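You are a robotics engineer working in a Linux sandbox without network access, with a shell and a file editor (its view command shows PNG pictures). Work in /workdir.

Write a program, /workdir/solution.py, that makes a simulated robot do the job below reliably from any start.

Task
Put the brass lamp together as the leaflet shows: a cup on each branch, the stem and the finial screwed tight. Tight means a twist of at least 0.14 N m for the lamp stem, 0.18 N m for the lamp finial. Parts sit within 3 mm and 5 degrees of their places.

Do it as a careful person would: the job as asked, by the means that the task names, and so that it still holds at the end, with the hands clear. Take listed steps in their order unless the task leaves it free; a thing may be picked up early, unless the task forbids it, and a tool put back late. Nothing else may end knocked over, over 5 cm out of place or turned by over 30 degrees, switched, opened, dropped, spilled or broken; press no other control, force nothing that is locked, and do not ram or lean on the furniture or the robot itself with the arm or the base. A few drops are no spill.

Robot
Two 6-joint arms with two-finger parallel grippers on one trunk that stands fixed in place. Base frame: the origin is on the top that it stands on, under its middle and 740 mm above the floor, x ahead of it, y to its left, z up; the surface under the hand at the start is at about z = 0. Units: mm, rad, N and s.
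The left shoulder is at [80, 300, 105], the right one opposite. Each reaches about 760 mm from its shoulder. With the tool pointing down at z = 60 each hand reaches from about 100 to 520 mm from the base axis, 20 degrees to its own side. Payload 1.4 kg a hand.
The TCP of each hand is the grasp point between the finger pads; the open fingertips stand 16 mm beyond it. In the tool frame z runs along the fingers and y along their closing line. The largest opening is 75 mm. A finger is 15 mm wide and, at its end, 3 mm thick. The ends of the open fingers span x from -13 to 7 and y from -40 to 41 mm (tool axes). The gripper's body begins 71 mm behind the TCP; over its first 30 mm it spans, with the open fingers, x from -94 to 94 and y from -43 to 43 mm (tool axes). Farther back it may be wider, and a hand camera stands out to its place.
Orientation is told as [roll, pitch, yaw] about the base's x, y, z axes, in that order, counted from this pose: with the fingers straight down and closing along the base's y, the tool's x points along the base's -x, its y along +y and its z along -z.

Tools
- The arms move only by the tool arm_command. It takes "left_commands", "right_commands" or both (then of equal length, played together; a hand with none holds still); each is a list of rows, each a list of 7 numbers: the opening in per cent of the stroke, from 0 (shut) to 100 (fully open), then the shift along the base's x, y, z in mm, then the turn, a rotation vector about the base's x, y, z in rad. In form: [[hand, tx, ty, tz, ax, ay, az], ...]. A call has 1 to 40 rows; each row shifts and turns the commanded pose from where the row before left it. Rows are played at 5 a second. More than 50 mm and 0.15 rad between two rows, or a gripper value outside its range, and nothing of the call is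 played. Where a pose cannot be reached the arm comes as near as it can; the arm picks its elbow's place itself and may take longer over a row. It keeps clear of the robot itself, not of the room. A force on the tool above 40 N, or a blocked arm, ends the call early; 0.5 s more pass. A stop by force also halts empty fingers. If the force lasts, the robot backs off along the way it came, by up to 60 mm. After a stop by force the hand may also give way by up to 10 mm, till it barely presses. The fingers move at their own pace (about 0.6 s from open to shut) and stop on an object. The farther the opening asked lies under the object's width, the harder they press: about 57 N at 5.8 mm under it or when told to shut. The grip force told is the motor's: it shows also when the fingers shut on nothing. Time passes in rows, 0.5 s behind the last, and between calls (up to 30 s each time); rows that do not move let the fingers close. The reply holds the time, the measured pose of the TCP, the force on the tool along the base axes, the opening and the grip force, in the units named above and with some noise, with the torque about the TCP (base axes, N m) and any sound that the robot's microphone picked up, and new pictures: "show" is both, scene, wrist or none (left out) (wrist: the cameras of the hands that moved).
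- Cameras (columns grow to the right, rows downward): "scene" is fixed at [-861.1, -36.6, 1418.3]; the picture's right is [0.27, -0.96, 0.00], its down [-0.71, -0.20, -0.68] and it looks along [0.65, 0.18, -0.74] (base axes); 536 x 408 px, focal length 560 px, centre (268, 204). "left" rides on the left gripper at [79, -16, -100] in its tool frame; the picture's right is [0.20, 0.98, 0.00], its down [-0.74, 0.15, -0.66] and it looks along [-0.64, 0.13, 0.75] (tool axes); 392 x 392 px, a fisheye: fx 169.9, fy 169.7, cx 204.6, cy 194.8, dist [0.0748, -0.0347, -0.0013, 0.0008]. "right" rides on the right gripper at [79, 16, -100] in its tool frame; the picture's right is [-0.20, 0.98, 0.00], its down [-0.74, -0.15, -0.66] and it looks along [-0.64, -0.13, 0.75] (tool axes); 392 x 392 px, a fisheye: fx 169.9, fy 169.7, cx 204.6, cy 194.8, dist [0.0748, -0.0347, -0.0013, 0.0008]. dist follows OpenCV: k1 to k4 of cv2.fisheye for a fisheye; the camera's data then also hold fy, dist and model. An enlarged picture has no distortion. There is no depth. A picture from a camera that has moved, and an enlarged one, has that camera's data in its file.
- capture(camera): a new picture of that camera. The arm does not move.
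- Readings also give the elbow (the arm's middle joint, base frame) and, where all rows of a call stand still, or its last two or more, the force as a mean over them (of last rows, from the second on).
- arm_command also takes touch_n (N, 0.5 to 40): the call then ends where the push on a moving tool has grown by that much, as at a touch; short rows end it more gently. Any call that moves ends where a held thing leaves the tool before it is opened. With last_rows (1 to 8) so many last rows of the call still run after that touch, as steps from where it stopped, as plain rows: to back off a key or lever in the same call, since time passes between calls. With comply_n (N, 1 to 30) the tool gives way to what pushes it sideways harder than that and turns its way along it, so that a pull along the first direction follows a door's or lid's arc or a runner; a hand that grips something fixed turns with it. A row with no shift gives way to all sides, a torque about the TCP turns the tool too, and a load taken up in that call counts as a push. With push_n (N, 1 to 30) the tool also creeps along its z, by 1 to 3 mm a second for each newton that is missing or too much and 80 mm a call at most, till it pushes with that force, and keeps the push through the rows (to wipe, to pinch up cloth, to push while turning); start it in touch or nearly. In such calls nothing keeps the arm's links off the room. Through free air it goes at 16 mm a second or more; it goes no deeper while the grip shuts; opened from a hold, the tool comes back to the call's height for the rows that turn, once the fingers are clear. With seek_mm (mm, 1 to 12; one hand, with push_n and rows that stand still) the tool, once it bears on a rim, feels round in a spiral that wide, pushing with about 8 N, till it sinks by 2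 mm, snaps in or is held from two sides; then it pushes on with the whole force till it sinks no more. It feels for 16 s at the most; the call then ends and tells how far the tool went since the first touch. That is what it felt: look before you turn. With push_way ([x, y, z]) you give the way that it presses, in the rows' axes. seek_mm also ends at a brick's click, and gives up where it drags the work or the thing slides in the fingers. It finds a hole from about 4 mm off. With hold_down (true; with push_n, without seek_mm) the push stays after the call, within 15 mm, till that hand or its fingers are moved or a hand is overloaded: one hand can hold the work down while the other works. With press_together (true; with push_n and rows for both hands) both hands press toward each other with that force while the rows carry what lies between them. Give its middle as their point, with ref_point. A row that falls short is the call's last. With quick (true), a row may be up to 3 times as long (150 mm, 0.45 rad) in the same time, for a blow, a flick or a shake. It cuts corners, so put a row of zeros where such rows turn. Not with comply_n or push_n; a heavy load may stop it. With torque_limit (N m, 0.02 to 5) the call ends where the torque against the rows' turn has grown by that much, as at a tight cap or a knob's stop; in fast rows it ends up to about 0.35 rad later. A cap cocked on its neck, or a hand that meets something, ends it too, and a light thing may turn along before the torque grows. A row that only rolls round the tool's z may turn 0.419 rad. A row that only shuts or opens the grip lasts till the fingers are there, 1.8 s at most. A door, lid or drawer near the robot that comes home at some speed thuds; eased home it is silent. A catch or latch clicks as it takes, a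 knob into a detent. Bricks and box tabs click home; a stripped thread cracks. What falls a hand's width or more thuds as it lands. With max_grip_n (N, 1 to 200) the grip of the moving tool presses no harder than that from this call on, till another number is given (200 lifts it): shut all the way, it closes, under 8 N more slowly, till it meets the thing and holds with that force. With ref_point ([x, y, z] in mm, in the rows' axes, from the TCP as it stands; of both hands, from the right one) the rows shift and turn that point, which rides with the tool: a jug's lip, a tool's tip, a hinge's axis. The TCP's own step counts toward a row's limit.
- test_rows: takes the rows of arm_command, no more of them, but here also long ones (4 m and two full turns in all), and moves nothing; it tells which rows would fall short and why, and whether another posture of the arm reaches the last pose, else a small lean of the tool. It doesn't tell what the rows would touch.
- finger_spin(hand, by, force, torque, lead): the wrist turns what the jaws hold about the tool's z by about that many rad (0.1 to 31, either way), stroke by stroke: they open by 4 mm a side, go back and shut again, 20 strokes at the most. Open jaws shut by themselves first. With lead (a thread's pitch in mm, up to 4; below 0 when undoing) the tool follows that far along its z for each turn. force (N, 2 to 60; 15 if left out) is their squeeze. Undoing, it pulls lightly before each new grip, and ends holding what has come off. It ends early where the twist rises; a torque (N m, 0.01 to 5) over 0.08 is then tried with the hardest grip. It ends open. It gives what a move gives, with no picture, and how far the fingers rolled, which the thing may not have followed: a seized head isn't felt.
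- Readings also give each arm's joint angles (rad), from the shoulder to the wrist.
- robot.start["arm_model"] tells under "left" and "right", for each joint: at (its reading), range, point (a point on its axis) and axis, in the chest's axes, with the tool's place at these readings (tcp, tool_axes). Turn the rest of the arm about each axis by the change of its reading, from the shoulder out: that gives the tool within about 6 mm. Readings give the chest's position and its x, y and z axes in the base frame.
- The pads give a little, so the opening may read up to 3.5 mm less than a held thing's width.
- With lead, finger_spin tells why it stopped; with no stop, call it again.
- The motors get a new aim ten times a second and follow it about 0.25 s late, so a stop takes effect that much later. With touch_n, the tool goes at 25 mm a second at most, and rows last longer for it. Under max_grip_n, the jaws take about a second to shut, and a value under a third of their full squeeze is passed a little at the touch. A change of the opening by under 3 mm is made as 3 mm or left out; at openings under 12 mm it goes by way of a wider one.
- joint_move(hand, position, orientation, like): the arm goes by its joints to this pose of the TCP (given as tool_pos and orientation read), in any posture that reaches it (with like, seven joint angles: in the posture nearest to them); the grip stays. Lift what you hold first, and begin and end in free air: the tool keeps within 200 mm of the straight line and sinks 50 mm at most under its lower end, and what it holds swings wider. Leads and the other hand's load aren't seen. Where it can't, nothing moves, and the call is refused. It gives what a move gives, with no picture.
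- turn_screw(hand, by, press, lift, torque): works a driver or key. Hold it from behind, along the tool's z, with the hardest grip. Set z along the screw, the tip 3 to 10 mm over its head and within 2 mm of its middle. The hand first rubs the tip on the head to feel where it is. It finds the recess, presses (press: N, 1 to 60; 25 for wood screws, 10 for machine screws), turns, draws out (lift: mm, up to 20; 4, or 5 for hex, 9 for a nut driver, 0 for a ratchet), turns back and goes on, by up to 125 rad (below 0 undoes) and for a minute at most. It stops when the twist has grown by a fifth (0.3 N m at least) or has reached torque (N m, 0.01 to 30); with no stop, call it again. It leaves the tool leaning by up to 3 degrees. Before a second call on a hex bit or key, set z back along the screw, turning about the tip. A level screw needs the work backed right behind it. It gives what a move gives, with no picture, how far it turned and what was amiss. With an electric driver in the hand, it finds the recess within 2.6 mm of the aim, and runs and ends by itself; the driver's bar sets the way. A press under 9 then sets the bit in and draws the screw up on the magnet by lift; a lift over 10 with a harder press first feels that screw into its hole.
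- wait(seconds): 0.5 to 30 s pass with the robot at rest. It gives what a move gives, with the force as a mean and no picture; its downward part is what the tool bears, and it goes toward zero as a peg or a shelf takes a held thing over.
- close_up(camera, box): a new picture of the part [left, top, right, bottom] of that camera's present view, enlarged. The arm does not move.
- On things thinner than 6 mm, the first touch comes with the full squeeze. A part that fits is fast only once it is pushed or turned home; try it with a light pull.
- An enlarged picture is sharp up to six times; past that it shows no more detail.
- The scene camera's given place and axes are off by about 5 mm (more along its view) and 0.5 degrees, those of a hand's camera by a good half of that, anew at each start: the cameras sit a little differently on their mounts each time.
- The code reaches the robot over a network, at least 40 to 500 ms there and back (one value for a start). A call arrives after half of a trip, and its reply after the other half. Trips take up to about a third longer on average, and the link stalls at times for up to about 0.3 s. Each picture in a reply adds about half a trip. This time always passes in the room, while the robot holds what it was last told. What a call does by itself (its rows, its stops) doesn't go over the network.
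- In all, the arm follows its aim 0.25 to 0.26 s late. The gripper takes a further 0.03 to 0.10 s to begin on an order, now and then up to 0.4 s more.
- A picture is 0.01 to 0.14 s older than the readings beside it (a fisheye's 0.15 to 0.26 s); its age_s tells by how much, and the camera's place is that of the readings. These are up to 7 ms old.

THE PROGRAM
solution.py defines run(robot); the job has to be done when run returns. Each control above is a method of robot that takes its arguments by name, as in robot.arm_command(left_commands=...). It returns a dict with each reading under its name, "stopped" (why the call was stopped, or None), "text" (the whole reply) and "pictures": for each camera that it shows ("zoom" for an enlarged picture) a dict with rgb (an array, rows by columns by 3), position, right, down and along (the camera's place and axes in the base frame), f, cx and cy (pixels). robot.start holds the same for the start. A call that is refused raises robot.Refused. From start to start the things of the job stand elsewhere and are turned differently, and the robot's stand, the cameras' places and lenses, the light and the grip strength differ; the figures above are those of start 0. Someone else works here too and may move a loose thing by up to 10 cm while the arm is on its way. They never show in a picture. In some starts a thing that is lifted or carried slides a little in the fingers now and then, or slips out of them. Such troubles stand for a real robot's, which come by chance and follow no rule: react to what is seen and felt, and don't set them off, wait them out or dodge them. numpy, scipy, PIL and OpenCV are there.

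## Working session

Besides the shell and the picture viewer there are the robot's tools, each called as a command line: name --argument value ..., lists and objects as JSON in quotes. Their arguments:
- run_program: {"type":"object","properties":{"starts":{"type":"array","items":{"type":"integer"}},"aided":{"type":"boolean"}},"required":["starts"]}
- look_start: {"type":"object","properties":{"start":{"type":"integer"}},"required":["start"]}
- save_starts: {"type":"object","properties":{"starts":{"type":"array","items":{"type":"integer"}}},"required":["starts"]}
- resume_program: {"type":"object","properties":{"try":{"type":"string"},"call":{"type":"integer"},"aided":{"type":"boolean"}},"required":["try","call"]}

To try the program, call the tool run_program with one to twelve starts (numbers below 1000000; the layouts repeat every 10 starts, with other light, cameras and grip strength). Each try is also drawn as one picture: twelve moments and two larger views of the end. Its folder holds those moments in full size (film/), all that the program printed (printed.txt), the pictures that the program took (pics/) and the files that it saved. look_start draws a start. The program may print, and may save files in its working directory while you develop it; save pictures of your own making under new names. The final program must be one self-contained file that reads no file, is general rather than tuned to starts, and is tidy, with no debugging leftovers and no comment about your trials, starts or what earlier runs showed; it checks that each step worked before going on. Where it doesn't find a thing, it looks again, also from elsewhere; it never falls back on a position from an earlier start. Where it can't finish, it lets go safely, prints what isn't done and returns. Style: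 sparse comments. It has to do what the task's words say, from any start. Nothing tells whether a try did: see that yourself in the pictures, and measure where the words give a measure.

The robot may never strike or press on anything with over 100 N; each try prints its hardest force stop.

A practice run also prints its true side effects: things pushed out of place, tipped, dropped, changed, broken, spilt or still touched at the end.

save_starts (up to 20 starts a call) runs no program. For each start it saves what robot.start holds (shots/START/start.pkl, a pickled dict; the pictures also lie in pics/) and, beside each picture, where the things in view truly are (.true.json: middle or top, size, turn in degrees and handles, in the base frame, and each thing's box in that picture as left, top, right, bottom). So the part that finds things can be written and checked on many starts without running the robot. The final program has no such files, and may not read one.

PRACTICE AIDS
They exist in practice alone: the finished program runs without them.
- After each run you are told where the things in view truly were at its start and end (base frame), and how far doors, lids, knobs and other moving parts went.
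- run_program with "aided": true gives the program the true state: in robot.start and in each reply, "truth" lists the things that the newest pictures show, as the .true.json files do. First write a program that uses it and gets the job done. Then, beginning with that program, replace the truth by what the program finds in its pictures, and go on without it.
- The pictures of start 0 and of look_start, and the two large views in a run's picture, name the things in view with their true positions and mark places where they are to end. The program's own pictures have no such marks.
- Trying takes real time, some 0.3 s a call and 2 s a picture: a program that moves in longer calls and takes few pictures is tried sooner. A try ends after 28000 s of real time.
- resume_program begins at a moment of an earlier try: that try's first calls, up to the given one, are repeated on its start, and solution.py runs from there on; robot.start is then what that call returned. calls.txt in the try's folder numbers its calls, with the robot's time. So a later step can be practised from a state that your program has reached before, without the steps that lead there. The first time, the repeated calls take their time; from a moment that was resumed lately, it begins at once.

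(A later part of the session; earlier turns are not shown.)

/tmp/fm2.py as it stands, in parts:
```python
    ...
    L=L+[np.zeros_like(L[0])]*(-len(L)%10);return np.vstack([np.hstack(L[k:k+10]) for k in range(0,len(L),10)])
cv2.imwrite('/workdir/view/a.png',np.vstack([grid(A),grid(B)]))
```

View /workdir/view/a.png

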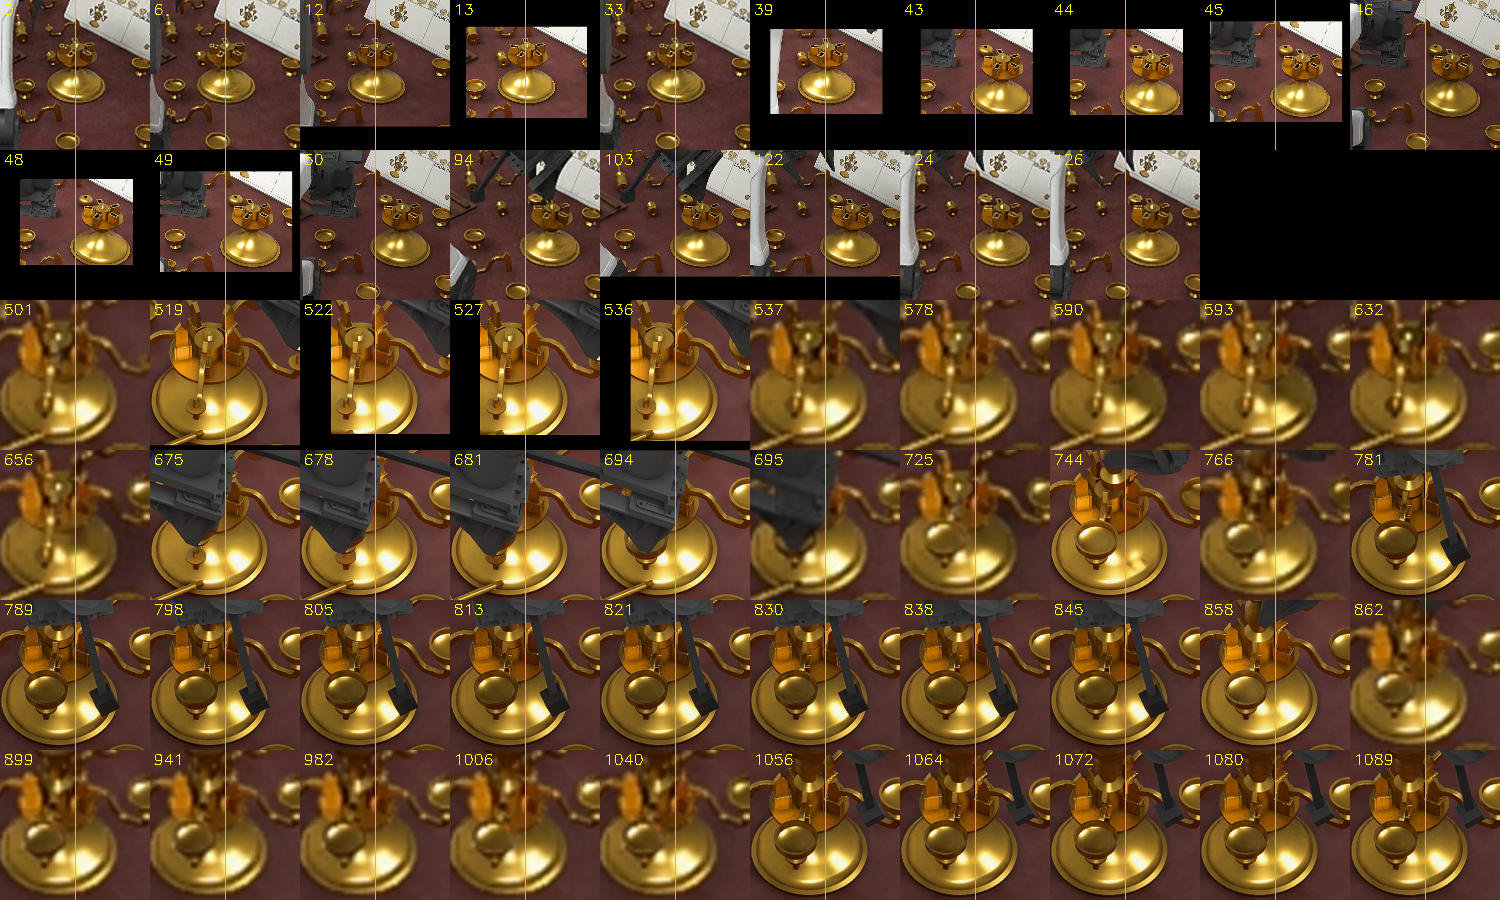

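```bash
cd /workdir/dev; sed -i 's/^A=crops.*/A=crops("052_start224",(410,156,60),1089,1500,30,130)/; s/^B=crops.*//; s/np.vstack(\[grid(A),grid(B)\])/grid(A)/' /tmp/fm2.py; python /tmp/fm2.py; awk '$1>1085 {printf "%s:%s:%s ",$1,$2,substr($4,1,3)}' ../runs/052_start224/calls.txt | fold -w 230
```

```text
1086:1508.7:arm 1087:1509.6:arm 1088:1510.5:arm 1089:1512.3:arm 1090:1517.6:arm 1091:1519.1:arm 1092:1519.2:clo 1093:1519.6:clo 1094:1523.9:arm 1095:1524.8:arm 1096:1525.7:arm 1097:1527.5:arm 1098:1532.8:arm 1099:1534.3:arm 1100:1
534.5:clo 1101:1534.9:clo 1102:1538.9:arm 1103:1539.8:arm 1104:1542.0:arm 1105:1547.3:arm 1106:1548.8:arm 1107:1549.0:clo 1108:1549.4:clo 1109:1553.4:arm 1110:1554.3:arm 1111:1555.2:arm 1112:1557.4:arm 1113:1562.7:arm 1114:1564.2:
arm 1115:1564.4:clo 1116:1564.8:clo 1117:1568.8:arm 1118:1569.7:arm 1119:1570.6:arm 1120:1572.5:arm 1121:1577.8:arm 1122:1579.3:arm 1123:1579.5:clo 1124:1579.8:clo 1125:1583.9:arm 1126:1584.8:arm 1127:1586.8:arm 1128:1592.2:arm 11
29:1593.7:arm 1130:1593.9:clo 1131:1594.2:clo 1132:1598.2:arm 1133:1599.2:arm 1134:1600.1:arm 1135:1602.1:arm 1136:1607.4:arm 1137:1608.9:arm 1138:1609.1:clo 1139:1609.5:clo 1140:1613.5:arm 1141:1614.4:arm 1142:1615.2:arm 1143:161
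7.2:arm 1144:1622.5:arm 1145:1624.0:arm 1146:1624.2:clo 1147:1624.5:clo 1148:1628.6:arm 1149:1629.5:arm 1150:1631.4:arm 1151:1637.4:arm 1152:1638.9:arm 1153:1640.2:arm 1154:1640.4:clo 1155:1640.8:clo 1156:1644.8:arm 1157:1645.7:ar
m 1158:1647.6:arm 1159:1649.1:arm 1160:1650.6:arm 1161:1652.1:arm 1162:1653.6:arm 1163:1655.1:arm 1164:1656.6:arm 1165:1658.1:arm 1166:1659.6:arm 1167:1661.1:arm 1168:1662.6:arm 1169:1664.1:arm 1170:1665.6:arm 1171:1666.9:arm 1172
:1668.2:arm 1173:1669.7:arm 1174:1671.2:arm 1175:1672.7:arm 1176:1674.2:arm 1177:1675.7:arm 1178:1677.2:arm 1179:1678.7:arm 1180:1680.2:arm 1181:1681.7:arm 1182:1681.9:clo 1183:1682.3:clo 1184:1683.9:arm 1185:1685.6:arm 1186:1685.
8:cap 1187:1686.4:tes 1188:1692.0:arm 1189:1692.2:tes 1190:1695.7:arm 1191:1695.9:cap 1192:1696.2:clo 1193:1696.5:clo 1194:1696.9:clo 1195:1697.2:clo 1196:1697.6:clo 1197:1697.9:clo 1198:1698.2:clo 1199:1698.6:clo 
```

View /workdir/view/a.png

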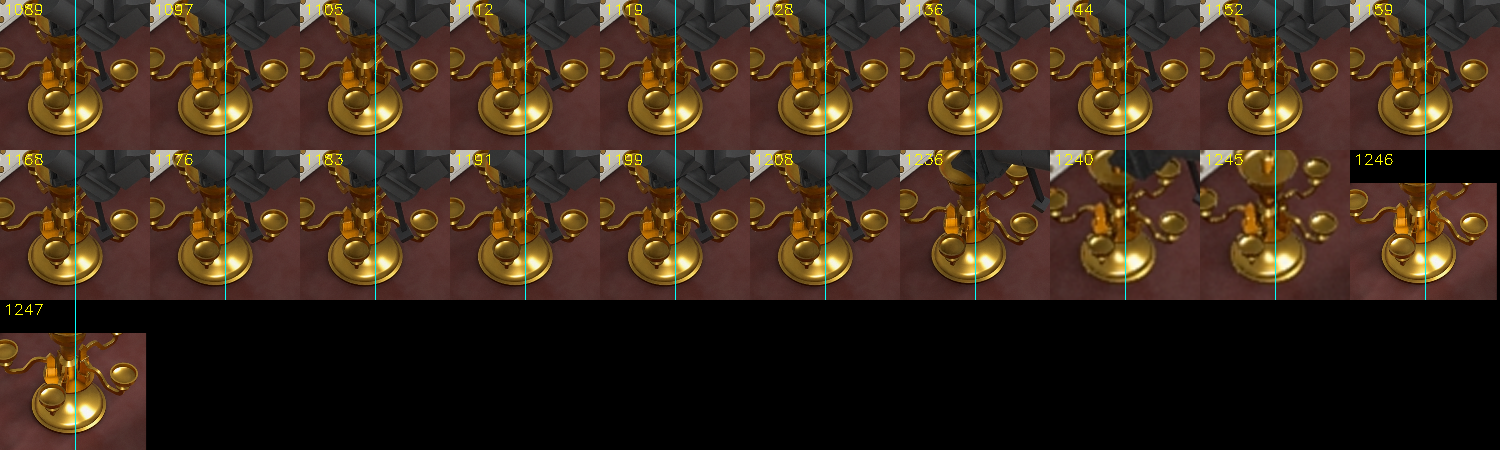

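```bash
cd /workdir; ls; ls dev src; cmp solution.py dev/built_4.py && echo same; wc -l solution.py; cat dev/sub.py; cat dev/end050.py
```

```text
__pycache__
dev
pics
runs
shots
solution.py
src
start0
view
dev:
__pycache__
batch.py
build.py
built_1.py
built_2.py
built_3.py
built_3_check.py
built_4.py
cal0.pkl
cal0.py
cal1.py
cal2.py
cal3.py
conv.py
data.py
dry.py
dry2.py
dry_a.txt
e1.py
end050.py
ex.py
exp.py
geo0.pkl
geo0.py
geo1.py
geo2.py
grect.py
harness.py
kin.py
kin0.py
layout0.json
layout1.json
layout2.json
layout3.json
layout4.json
layout5.json
layout6.json
layout7.json
layout8.json
layout9.json
leaf.py
lib.py
mont.py
mos.py
ortho.py
plot.py
pm.py
reach.py
rect.py
selfc.py
selfd.py
show.py
sim.py
sl.py
sol_full.py
sol_undo.py
src_bak1
src_bak10
src_bak2
src_bak3
src_bak4
src_bak5
src_bak6
src_bak7
src_bak8
src_bak9
sub.py
t.py
t2.py
t3.py
t_.py
t_polish.py
t_q.py
tr.sh

src:
a_geom.py
b_parts.py
c_vision.py
d_body.py
e_belief.py
f_arm.py
g_world.py
h_moves.py
i_grasps.py
j_handle.py
k_plan.py
l_find.py
m_main.py
same
2652 solution.py
def sub(p,a,b,n=1):
    p='/workdir/src/'+p+'.py' if '/' not in p else p
    s=open(p).read();assert a in s,(p,a);open(p,'w').write(s.replace(a,b) if n==0 else s.replace(a,b,n))
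import numpy as np
D={200:((308,136,-49),[(302,206),(271,76),(354,83),(239,152),(373,163)],[(379,55),(299,243),(252,45),(407,177),(204,160)],[(307,137),(308,135),(308,136),(308,136),(308,136)]),
201:((393,197,33),[(451,236),(322,200),(374,265),(368,131),(448,153)],[(364,300),(285,202),(483,257),(477,130),(355,96)],[(392,196),(393,196),(393,197),(393,197),(393,197)]),
202:((390,156,-138),[(459,164),(403,225),(329,191),(419,92),(337,109)],[(497,168),(310,84),(435,58),(411,260),(297,209)],[(389,156),(390,155),(390,156),(390,156),(390,156)]),
203:((437,208,131),[(372,181),(391,262),(473,269),(444,138),(506,193)],[(367,289),(492,301),(448,102),(338,166),(542,185)],[(436,209),(437,208),(437,209),(437,208),(437,208)]),
204:((409,156,-136),[(347,188),(422,225),(479,166),(441,93),(359,106)],[(516,172),(428,261),(314,205),(332,81),(457,60)],[(410,155),(410,155),(410,156),(409,156),(409,156)]),
205:((381,190,-138),[(329,143),(397,259),(451,197),(409,125),(321,226)],[(301,119),(423,91),(289,245),(489,200),(405,295)],[(382,190)]*3+[(381,190)]*2),
206:((330,50,-90),[(289,108),(329,-20),(396,28),(372,107),(262,29)],[(394,136),(432,16),(228,19),(329,-57),(268,137)],[(329,50)]+[(330,50)]*4),
207:((339,156,-135),[(277,188),(409,166),(371,93),(350,225),(289,106)],[(446,171),(357,262),(244,205),(264,80),(388,60)],[(339,156),(339,156),(340,156),(339,156),(339,156)]),
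208:((344,217,137),[(375,280),(293,265),(414,207),(358,147),(283,183)],[(267,290),(390,314),(451,203),(251,165),(365,111)],[(345,217),(345,216),(345,216),(344,217),(344,217)]),
209:((365,209,38),[(420,253),(341,275),(295,206),(346,141),(423,170)],[(453,149),(328,310),(258,205),(450,276),(335,106)],[(366,209),(365,209),(366,209),(365,209),(365,209)])}
for s,((x,y,a),b,c,st) in D.items():
    u=np.array([(np.cos(t),np.sin(t)) for t in np.radians(a+72*np.arange(5))]);o=np.array([x,y])
    f=lambda P,r:np.linalg.norm(np.array(P)[:,None]-(o+r*u),axis=2)
    B,C=f(b,70),f(c,106.5)
    print(s,'branch %.1f'%B.min(1).max(),len(set(B.argmin(1))),'cup %.1f'%C.min(1).max(),len(set(C.argmin(1))),'stack %.1f'%np.linalg.norm(np.array(st)-o,axis=1).max())
```

```bash
cd /workdir; cat src/k_plan*.py
```

```text
# ---------------------------------------------------------------- what to do with a part

def finished_lamp(world):
    """Points on the parts that are not yet on the lamp, at their places."""
    return [apply(T, SURFACE[kind][::3]) for kind, T in lamp_poses(world.foot.T)]


def room_at(world, thing, places):
    """How much free table a thing would have round it at these places."""
    taken = [apply(t.T, SURFACE[t.kind][::7]) for t in world.things if t is not thing] + world.props + finished_lamp(world)
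    taken += [MAST[:, :3]] + [apply(arm.told_base, PLINTH[:, :3]) + d * EX for arm in world.arms.values() for d in (-40, 0, 40)]
    return np.minimum(cKDTree(np.vstack(taken)[:, :2]).query(places[:, :2])[0], world.margin(places) - 30) - thing.shape.radius


def remoteness(arm, places):
    """How far places lie outside the ring in which an arm works best."""
    return np.maximum(np.abs(norm(places[:, :2] - arm.base.T[:2, 3]) - 330) - 50, 0)


def spots(world, thing, arms):
    """Free places on the table that suit these arms, the best first."""
    grid = np.stack(np.meshgrid(np.arange(60, 640, 20.), np.arange(-600, 600, 20.), [0.]), -1).reshape(-1, 3)
    room = room_at(world, thing, grid)
    score = np.minimum(room, 70) - .25 * sum(remoteness(arm, grid) for arm in arms)
    chosen = []
    for k in np.argsort(-score):
        if room[k] > 15 and all(norm(grid[k] - p) > 70 for p in chosen) and len(chosen) < 6:
            chosen.append(grid[k])
    return chosen


def lying_at(kind, spot, ways):
    """Poses of a part at rest on a spot."""
    for rest in RESTS[kind][:ways]:
        for a in range(0, 360, 30) if kind == 'branch' or abs(rest[2, 2]) < .9 else [0]:
            yield pose(rz(a * DEG), spot) @ rest


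def tipping_at(kind, spot):
    """Poses over a spot from which an upturned part falls onto its side or upright."""
    for drop in (0, 15, 30):
        for tilt in dict(cup=(100, 110), dish=(45, 70)).get(kind, ()):
            for a in range(0, 360, 30):
                yield shift(*spot + drop * EZ) @ grounded(kind, rz(a * DEG) @ ry(tilt * DEG))


def dropping_at(arm, spot):
    """Poses over a spot, as low as can be, in which a hand may let go of what it holds."""
    hand = hand_balls(arm.width + PLAY, arm.mount[:3, 3])
    for pitch in np.arange(0, 70, 15) * DEG:
        for roll in np.arange(-90, 91, 30) * DEG:
            tool = pose(rz(heading(spot - arm.base.T[:3, 3])) @ ry(-pitch) @ rz(roll) @ DOWN)
            T, balls = tool @ arm.held.local, moved(tool, hand)
            lowest = min(apply(T, arm.held.shape.hull)[:, 2].min(), (balls[:, 2] - balls[:, 3]).min() - 4)
            yield shift(*spot[:2] - apply(T, arm.held.shape.middle)[:2], -lowest) @ T


class Options:
    """The carries that are open to a thing, from where it is now."""

    def __init__(self, world, thing):
        self.world, self.thing, self.grasps = world, thing, GRASPS[thing.kind]
        self.holder = thing.parent if thing.parent in world.arms.values() else None
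        self.spaces = {arm: Space(world, arm, [thing, world.other(arm)]) for arm in world.arms.values()}
        if self.holder:
            self.here = {self.holder: InHand(self.holder)}
        else:
            self.here = {arm: Stop(space, self.grasps, thing.T, thing.lift, True) for arm, space in self.spaces.items()}
            self.here = {arm: stop for arm, stop in self.here.items() if stop.feasible()}

    def toll(self, arm):
        return 0 if arm.calibrated else 7

    def to(self, T, rise, least=-20.):
        """The best carry to the pose T."""
        legs = [Leg(stop, Stop(self.spaces[arm], stop.grasps, T, rise), least + self.toll(arm)) for arm, stop in self.here.items()]
        return max(filter(None, legs), key=lambda leg: leg.score - self.toll(leg.arm), default=None)

    def by_table(self, seats, least):
        """The best carry to a spot from which the thing can go on to a seat later."""
        world, kind, best = self.world, self.thing.kind, None
        later = {arm: Space(world, arm, [self.thing, world.other(arm)], finished_lamp(world)[:5 if kind == 'branch' else None])
                 for arm in self.spaces}
        for arm in sorted(self.spaces, key=lambda a: norm(a.base.T[:3, 3] - world.foot.middle)):
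            ends = [Stop(self.spaces[arm], self.grasps, seat.T, seat.depth + 16) for seat in seats]
            for giver in sorted(self.here, key=lambda a: a is not arm):
                for spot in spots(world, self.thing, {arm, giver}):
                    for T in lying_at(kind, spot, 2 if kind in ('stem', 'finial') else 1):
                        start = Stop(later[arm], self.grasps, T, 25)
                        onward = max(Leg(start, end, least + self.toll(arm)).score for end in ends) - self.toll(arm)
                        leg = self.to(T, 16, least - 8) if onward > least + .1 else None
                        if leg:
                            best, least = leg, min(onward, leg.score + 8 - self.toll(leg.arm))
                    if best and least > 12:
                        return best
        return best

    def nearer(self):
        """Any carry that leaves the thing in a handier place, as upright as can be."""
        world, thing = self.world, self.thing
        fitter = min(world.arms.values(), key=lambda a: norm(a.base.T[:3, 3] - world.focus))
        places = [spot for arm in self.here for arms in ({arm, fitter}, {arm}) for spot in spots(world, thing, arms)[:2]]
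        poses = [T for spot in np.unique(places, axis=0) for T in lying_at(thing.kind, spot, 3)]
        if thing.T[2, 2] < -.7 or self.holder:
            poses += [T for spot in places[-2:] for T in tipping_at(thing.kind, spot)]
        rank = [-round(T[2, 2], 1) + .03 * apply(T, thing.shape.hull)[:, 2].min() + .01 * world.rng.random() for T in poses]
        poses = [poses[k] for k in np.argsort(rank)]
        if self.holder:
            drops = [T for spot in places[-2:] for T in dropping_at(self.holder, spot)]
            poses += sorted(drops, key=lambda T: apply(T, thing.shape.hull)[:, 2].min() - 5 * T[2, 2])
        return next(filter(None, (self.to(T, 16) for T in poses)), None)


def carry(world, thing, leg, seat=None):
    """Takes a thing to its seat or, without one, to the table."""
    arm, near = leg.arm, leg.second.tools[leg.g, leg.j]
    trace('carry', arm.side, thing.kind, thing.middle.round(), 'to', leg.second.T[:3, 3].round(), bool(seat), round(leg.score, 1), leg.first.grasps.width[leg.g])
    if prepare(world, arm):
        return
    make_room(world, arm, thing.middle, near[:3, 3])
    if not arm.held:
        pick(world, leg, thing)
    if seat:
        insert(world, arm, seat, near)
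    else:
        put_down(world, arm, leg.second.T, near)


def rake_stroke(world, arm, thing, pull):
    """The tool's poses for the stroke of the shut fingers that best takes a thing along this way, or None."""
    space, points = Space(world, arm, [thing, world.other(arm)]), apply(thing.T, SURFACE[thing.kind])
    centre, space.shy = points.mean(0) * [1, 1, 0], -8
    line = pose(rz(heading(-pull)), centre)
    points = apply(inv(line), points)
    points = points[np.abs(points[:, 1]) < 16]
    hand = hand_balls(0, arm.mount[:3, 3]) - [5, 0, 16, 0]
    fingers, places, strokes = hand[hand[:, 2] > -40], np.arange(points[:, 0].min(), points[:, 0].max() + 28, 3), []
    ahead = heading(centre - arm.base.T[:3, 3]) - heading(-pull)
    leans = [(0, tilt) for tilt in range(36, 84, 3)] + [(yaw, tilt) for yaw in (-60, -30, 0, 30, 60) for tilt in (-52, -40, -20, 0, 25, 50)]
    for R in [rz(ahead + yaw * DEG) @ ry(-tilt * DEG) @ rz(roll * DEG) @ DOWN for yaw, tilt in leans for roll in range(-105, 106, 15)]:
        tools = line @ np.array([pose(R, x * EX + 15 * EZ - R @ [5, 0, 16]) for x in places])
        if leeway(arm.joints(tools[::6], 0)).max() < -.3:
            continue
        balls, whole = moved(pose(R), fingers), moved(pose(R), hand)
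        k, n = np.nonzero(np.abs(balls[:, 1:2] - points[:, 1]) < balls[:, 3:] + .8)
        room = (balls[k, 3] + .8) ** 2 - (balls[k, 1] - points[n, 1]) ** 2 - (balls[k, 0] - points[n, 0] + places[:, None]) ** 2
        resting_on = np.where(room > 0, np.sqrt(np.abs(room)) + points[n, 2] - balls[k, 2], 0).max(1, initial=0)
        height = np.maximum(resting_on - 3, 4 - (whole[:, 2] - whole[:, 3]).min())
        catch = np.maximum.accumulate(resting_on) - height
        tools[:, 2, 3] += height - 15
        ok = (catch > 3.5) & (leeway(arm.joints(tools, 0)) > -.1)
        strokes += zip((np.minimum(catch, 14) - .05 * places - 2 * np.maximum(resting_on - height, 0) / 3)[ok], tools[ok])
    strokes.sort(key=lambda stroke: -stroke[0])
    tools = np.array([T for _, T in strokes]).reshape(-1, 4, 4)
    ways = np.array([raised(tools, 28)] + [shift(*d * pull) @ tools for d in (0, 25, 50, 75)])
    q = arm.joints(ways, 2)
    usable = np.flatnonzero(leeway(q).min(0) > .02)
    for some in np.array_split(usable[::1 + len(usable) // 2000], 40):
        for step in (1, 0, 2, 3, 4):
            some = some[space.clearance(q[step, some], 0, far=6) > 4] if len(some) else some
        if len(some):
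            trace('rake', tools[some[0]], strokes[some[0]][0], arm.side, round(heading(pull) / DEG))
            return ways[:, some[0]]


def plan_rake(world, thing):
    """The arm, the stroke and the way that take a thing toward the handiest place, or None."""
    arms = sorted(world.arms.values(), key=lambda a: norm(a.base.T[:3, 3] - thing.middle))
    pulls = SPINS[::3, :3, 0] @ rz(heading(arms[0].base.T[:3, 3] - thing.middle)).T
    ends = thing.middle + 60 * pulls
    scores = .3 * np.minimum(room_at(world, thing, ends), 50) + .3 * np.minimum(norm(ends - world.foot.T[:3, 3]), 200) - remoteness(arms[0], ends)
    scores -= sum(25 * (pulls @ pull > .95) for place, pull in world.raked if norm(place - thing.middle) < 10)
    fixed = Space(world, arms[0], [t for t in world.things if t.kind in JOINTS and not t.seat] + arms)
    free = [fixed.gap(moved(shift(*d * pulls[k] + 3 * EZ) @ thing.T, CARGO[thing.kind])) for k in range(len(pulls)) for d in (30, 45, 60)]
    free = (np.reshape(free, (len(pulls), -1)).min(1) > 3) & (world.margin(ends) > 40)
    for pull in pulls[free][np.argsort(-scores[free])[:8]]:
        for arm in arms:
            way = rake_stroke(world, arm, thing, pull)
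            if way is not None:
                return arm, way, pull


def rake(world, thing):
    """Sweeps a thing out of a place where it cannot be pinched."""
    plan, before = plan_rake(world, thing), thing.T
    if not plan:
        thing.moves += 1
        # it may lie otherwise than it seemed from afar
        if world.setbacks % 3 == 1:
            world.forget(thing)
            search(world, [thing.kind], afar=False)
        raise Trouble(f'the {thing.kind} is out of reach')
    arm, way, pull = plan
    if prepare(world, arm):
        return
    world.raked.append((thing.middle, pull))
    make_room(world, arm, thing.middle)
    arm.opening = 0
    travel(world, arm, arm.joints(way[0], 2))
    if sight(world, arm, thing):
        if thing.moved_from(before) > 4:
            return world.raked.pop()
        way = shift(*thing.middle - apply(before, thing.shape.middle)) @ way
        arm.glide(way[1], mm=3, trust=0, rest=2)
        arm.glide(*way[2:], mm=3, trust=0, rest=3)
        arm.glide(raised(way[-1], 45), rest=3)
    world.forget(thing)
    search(world, [thing.kind])
```

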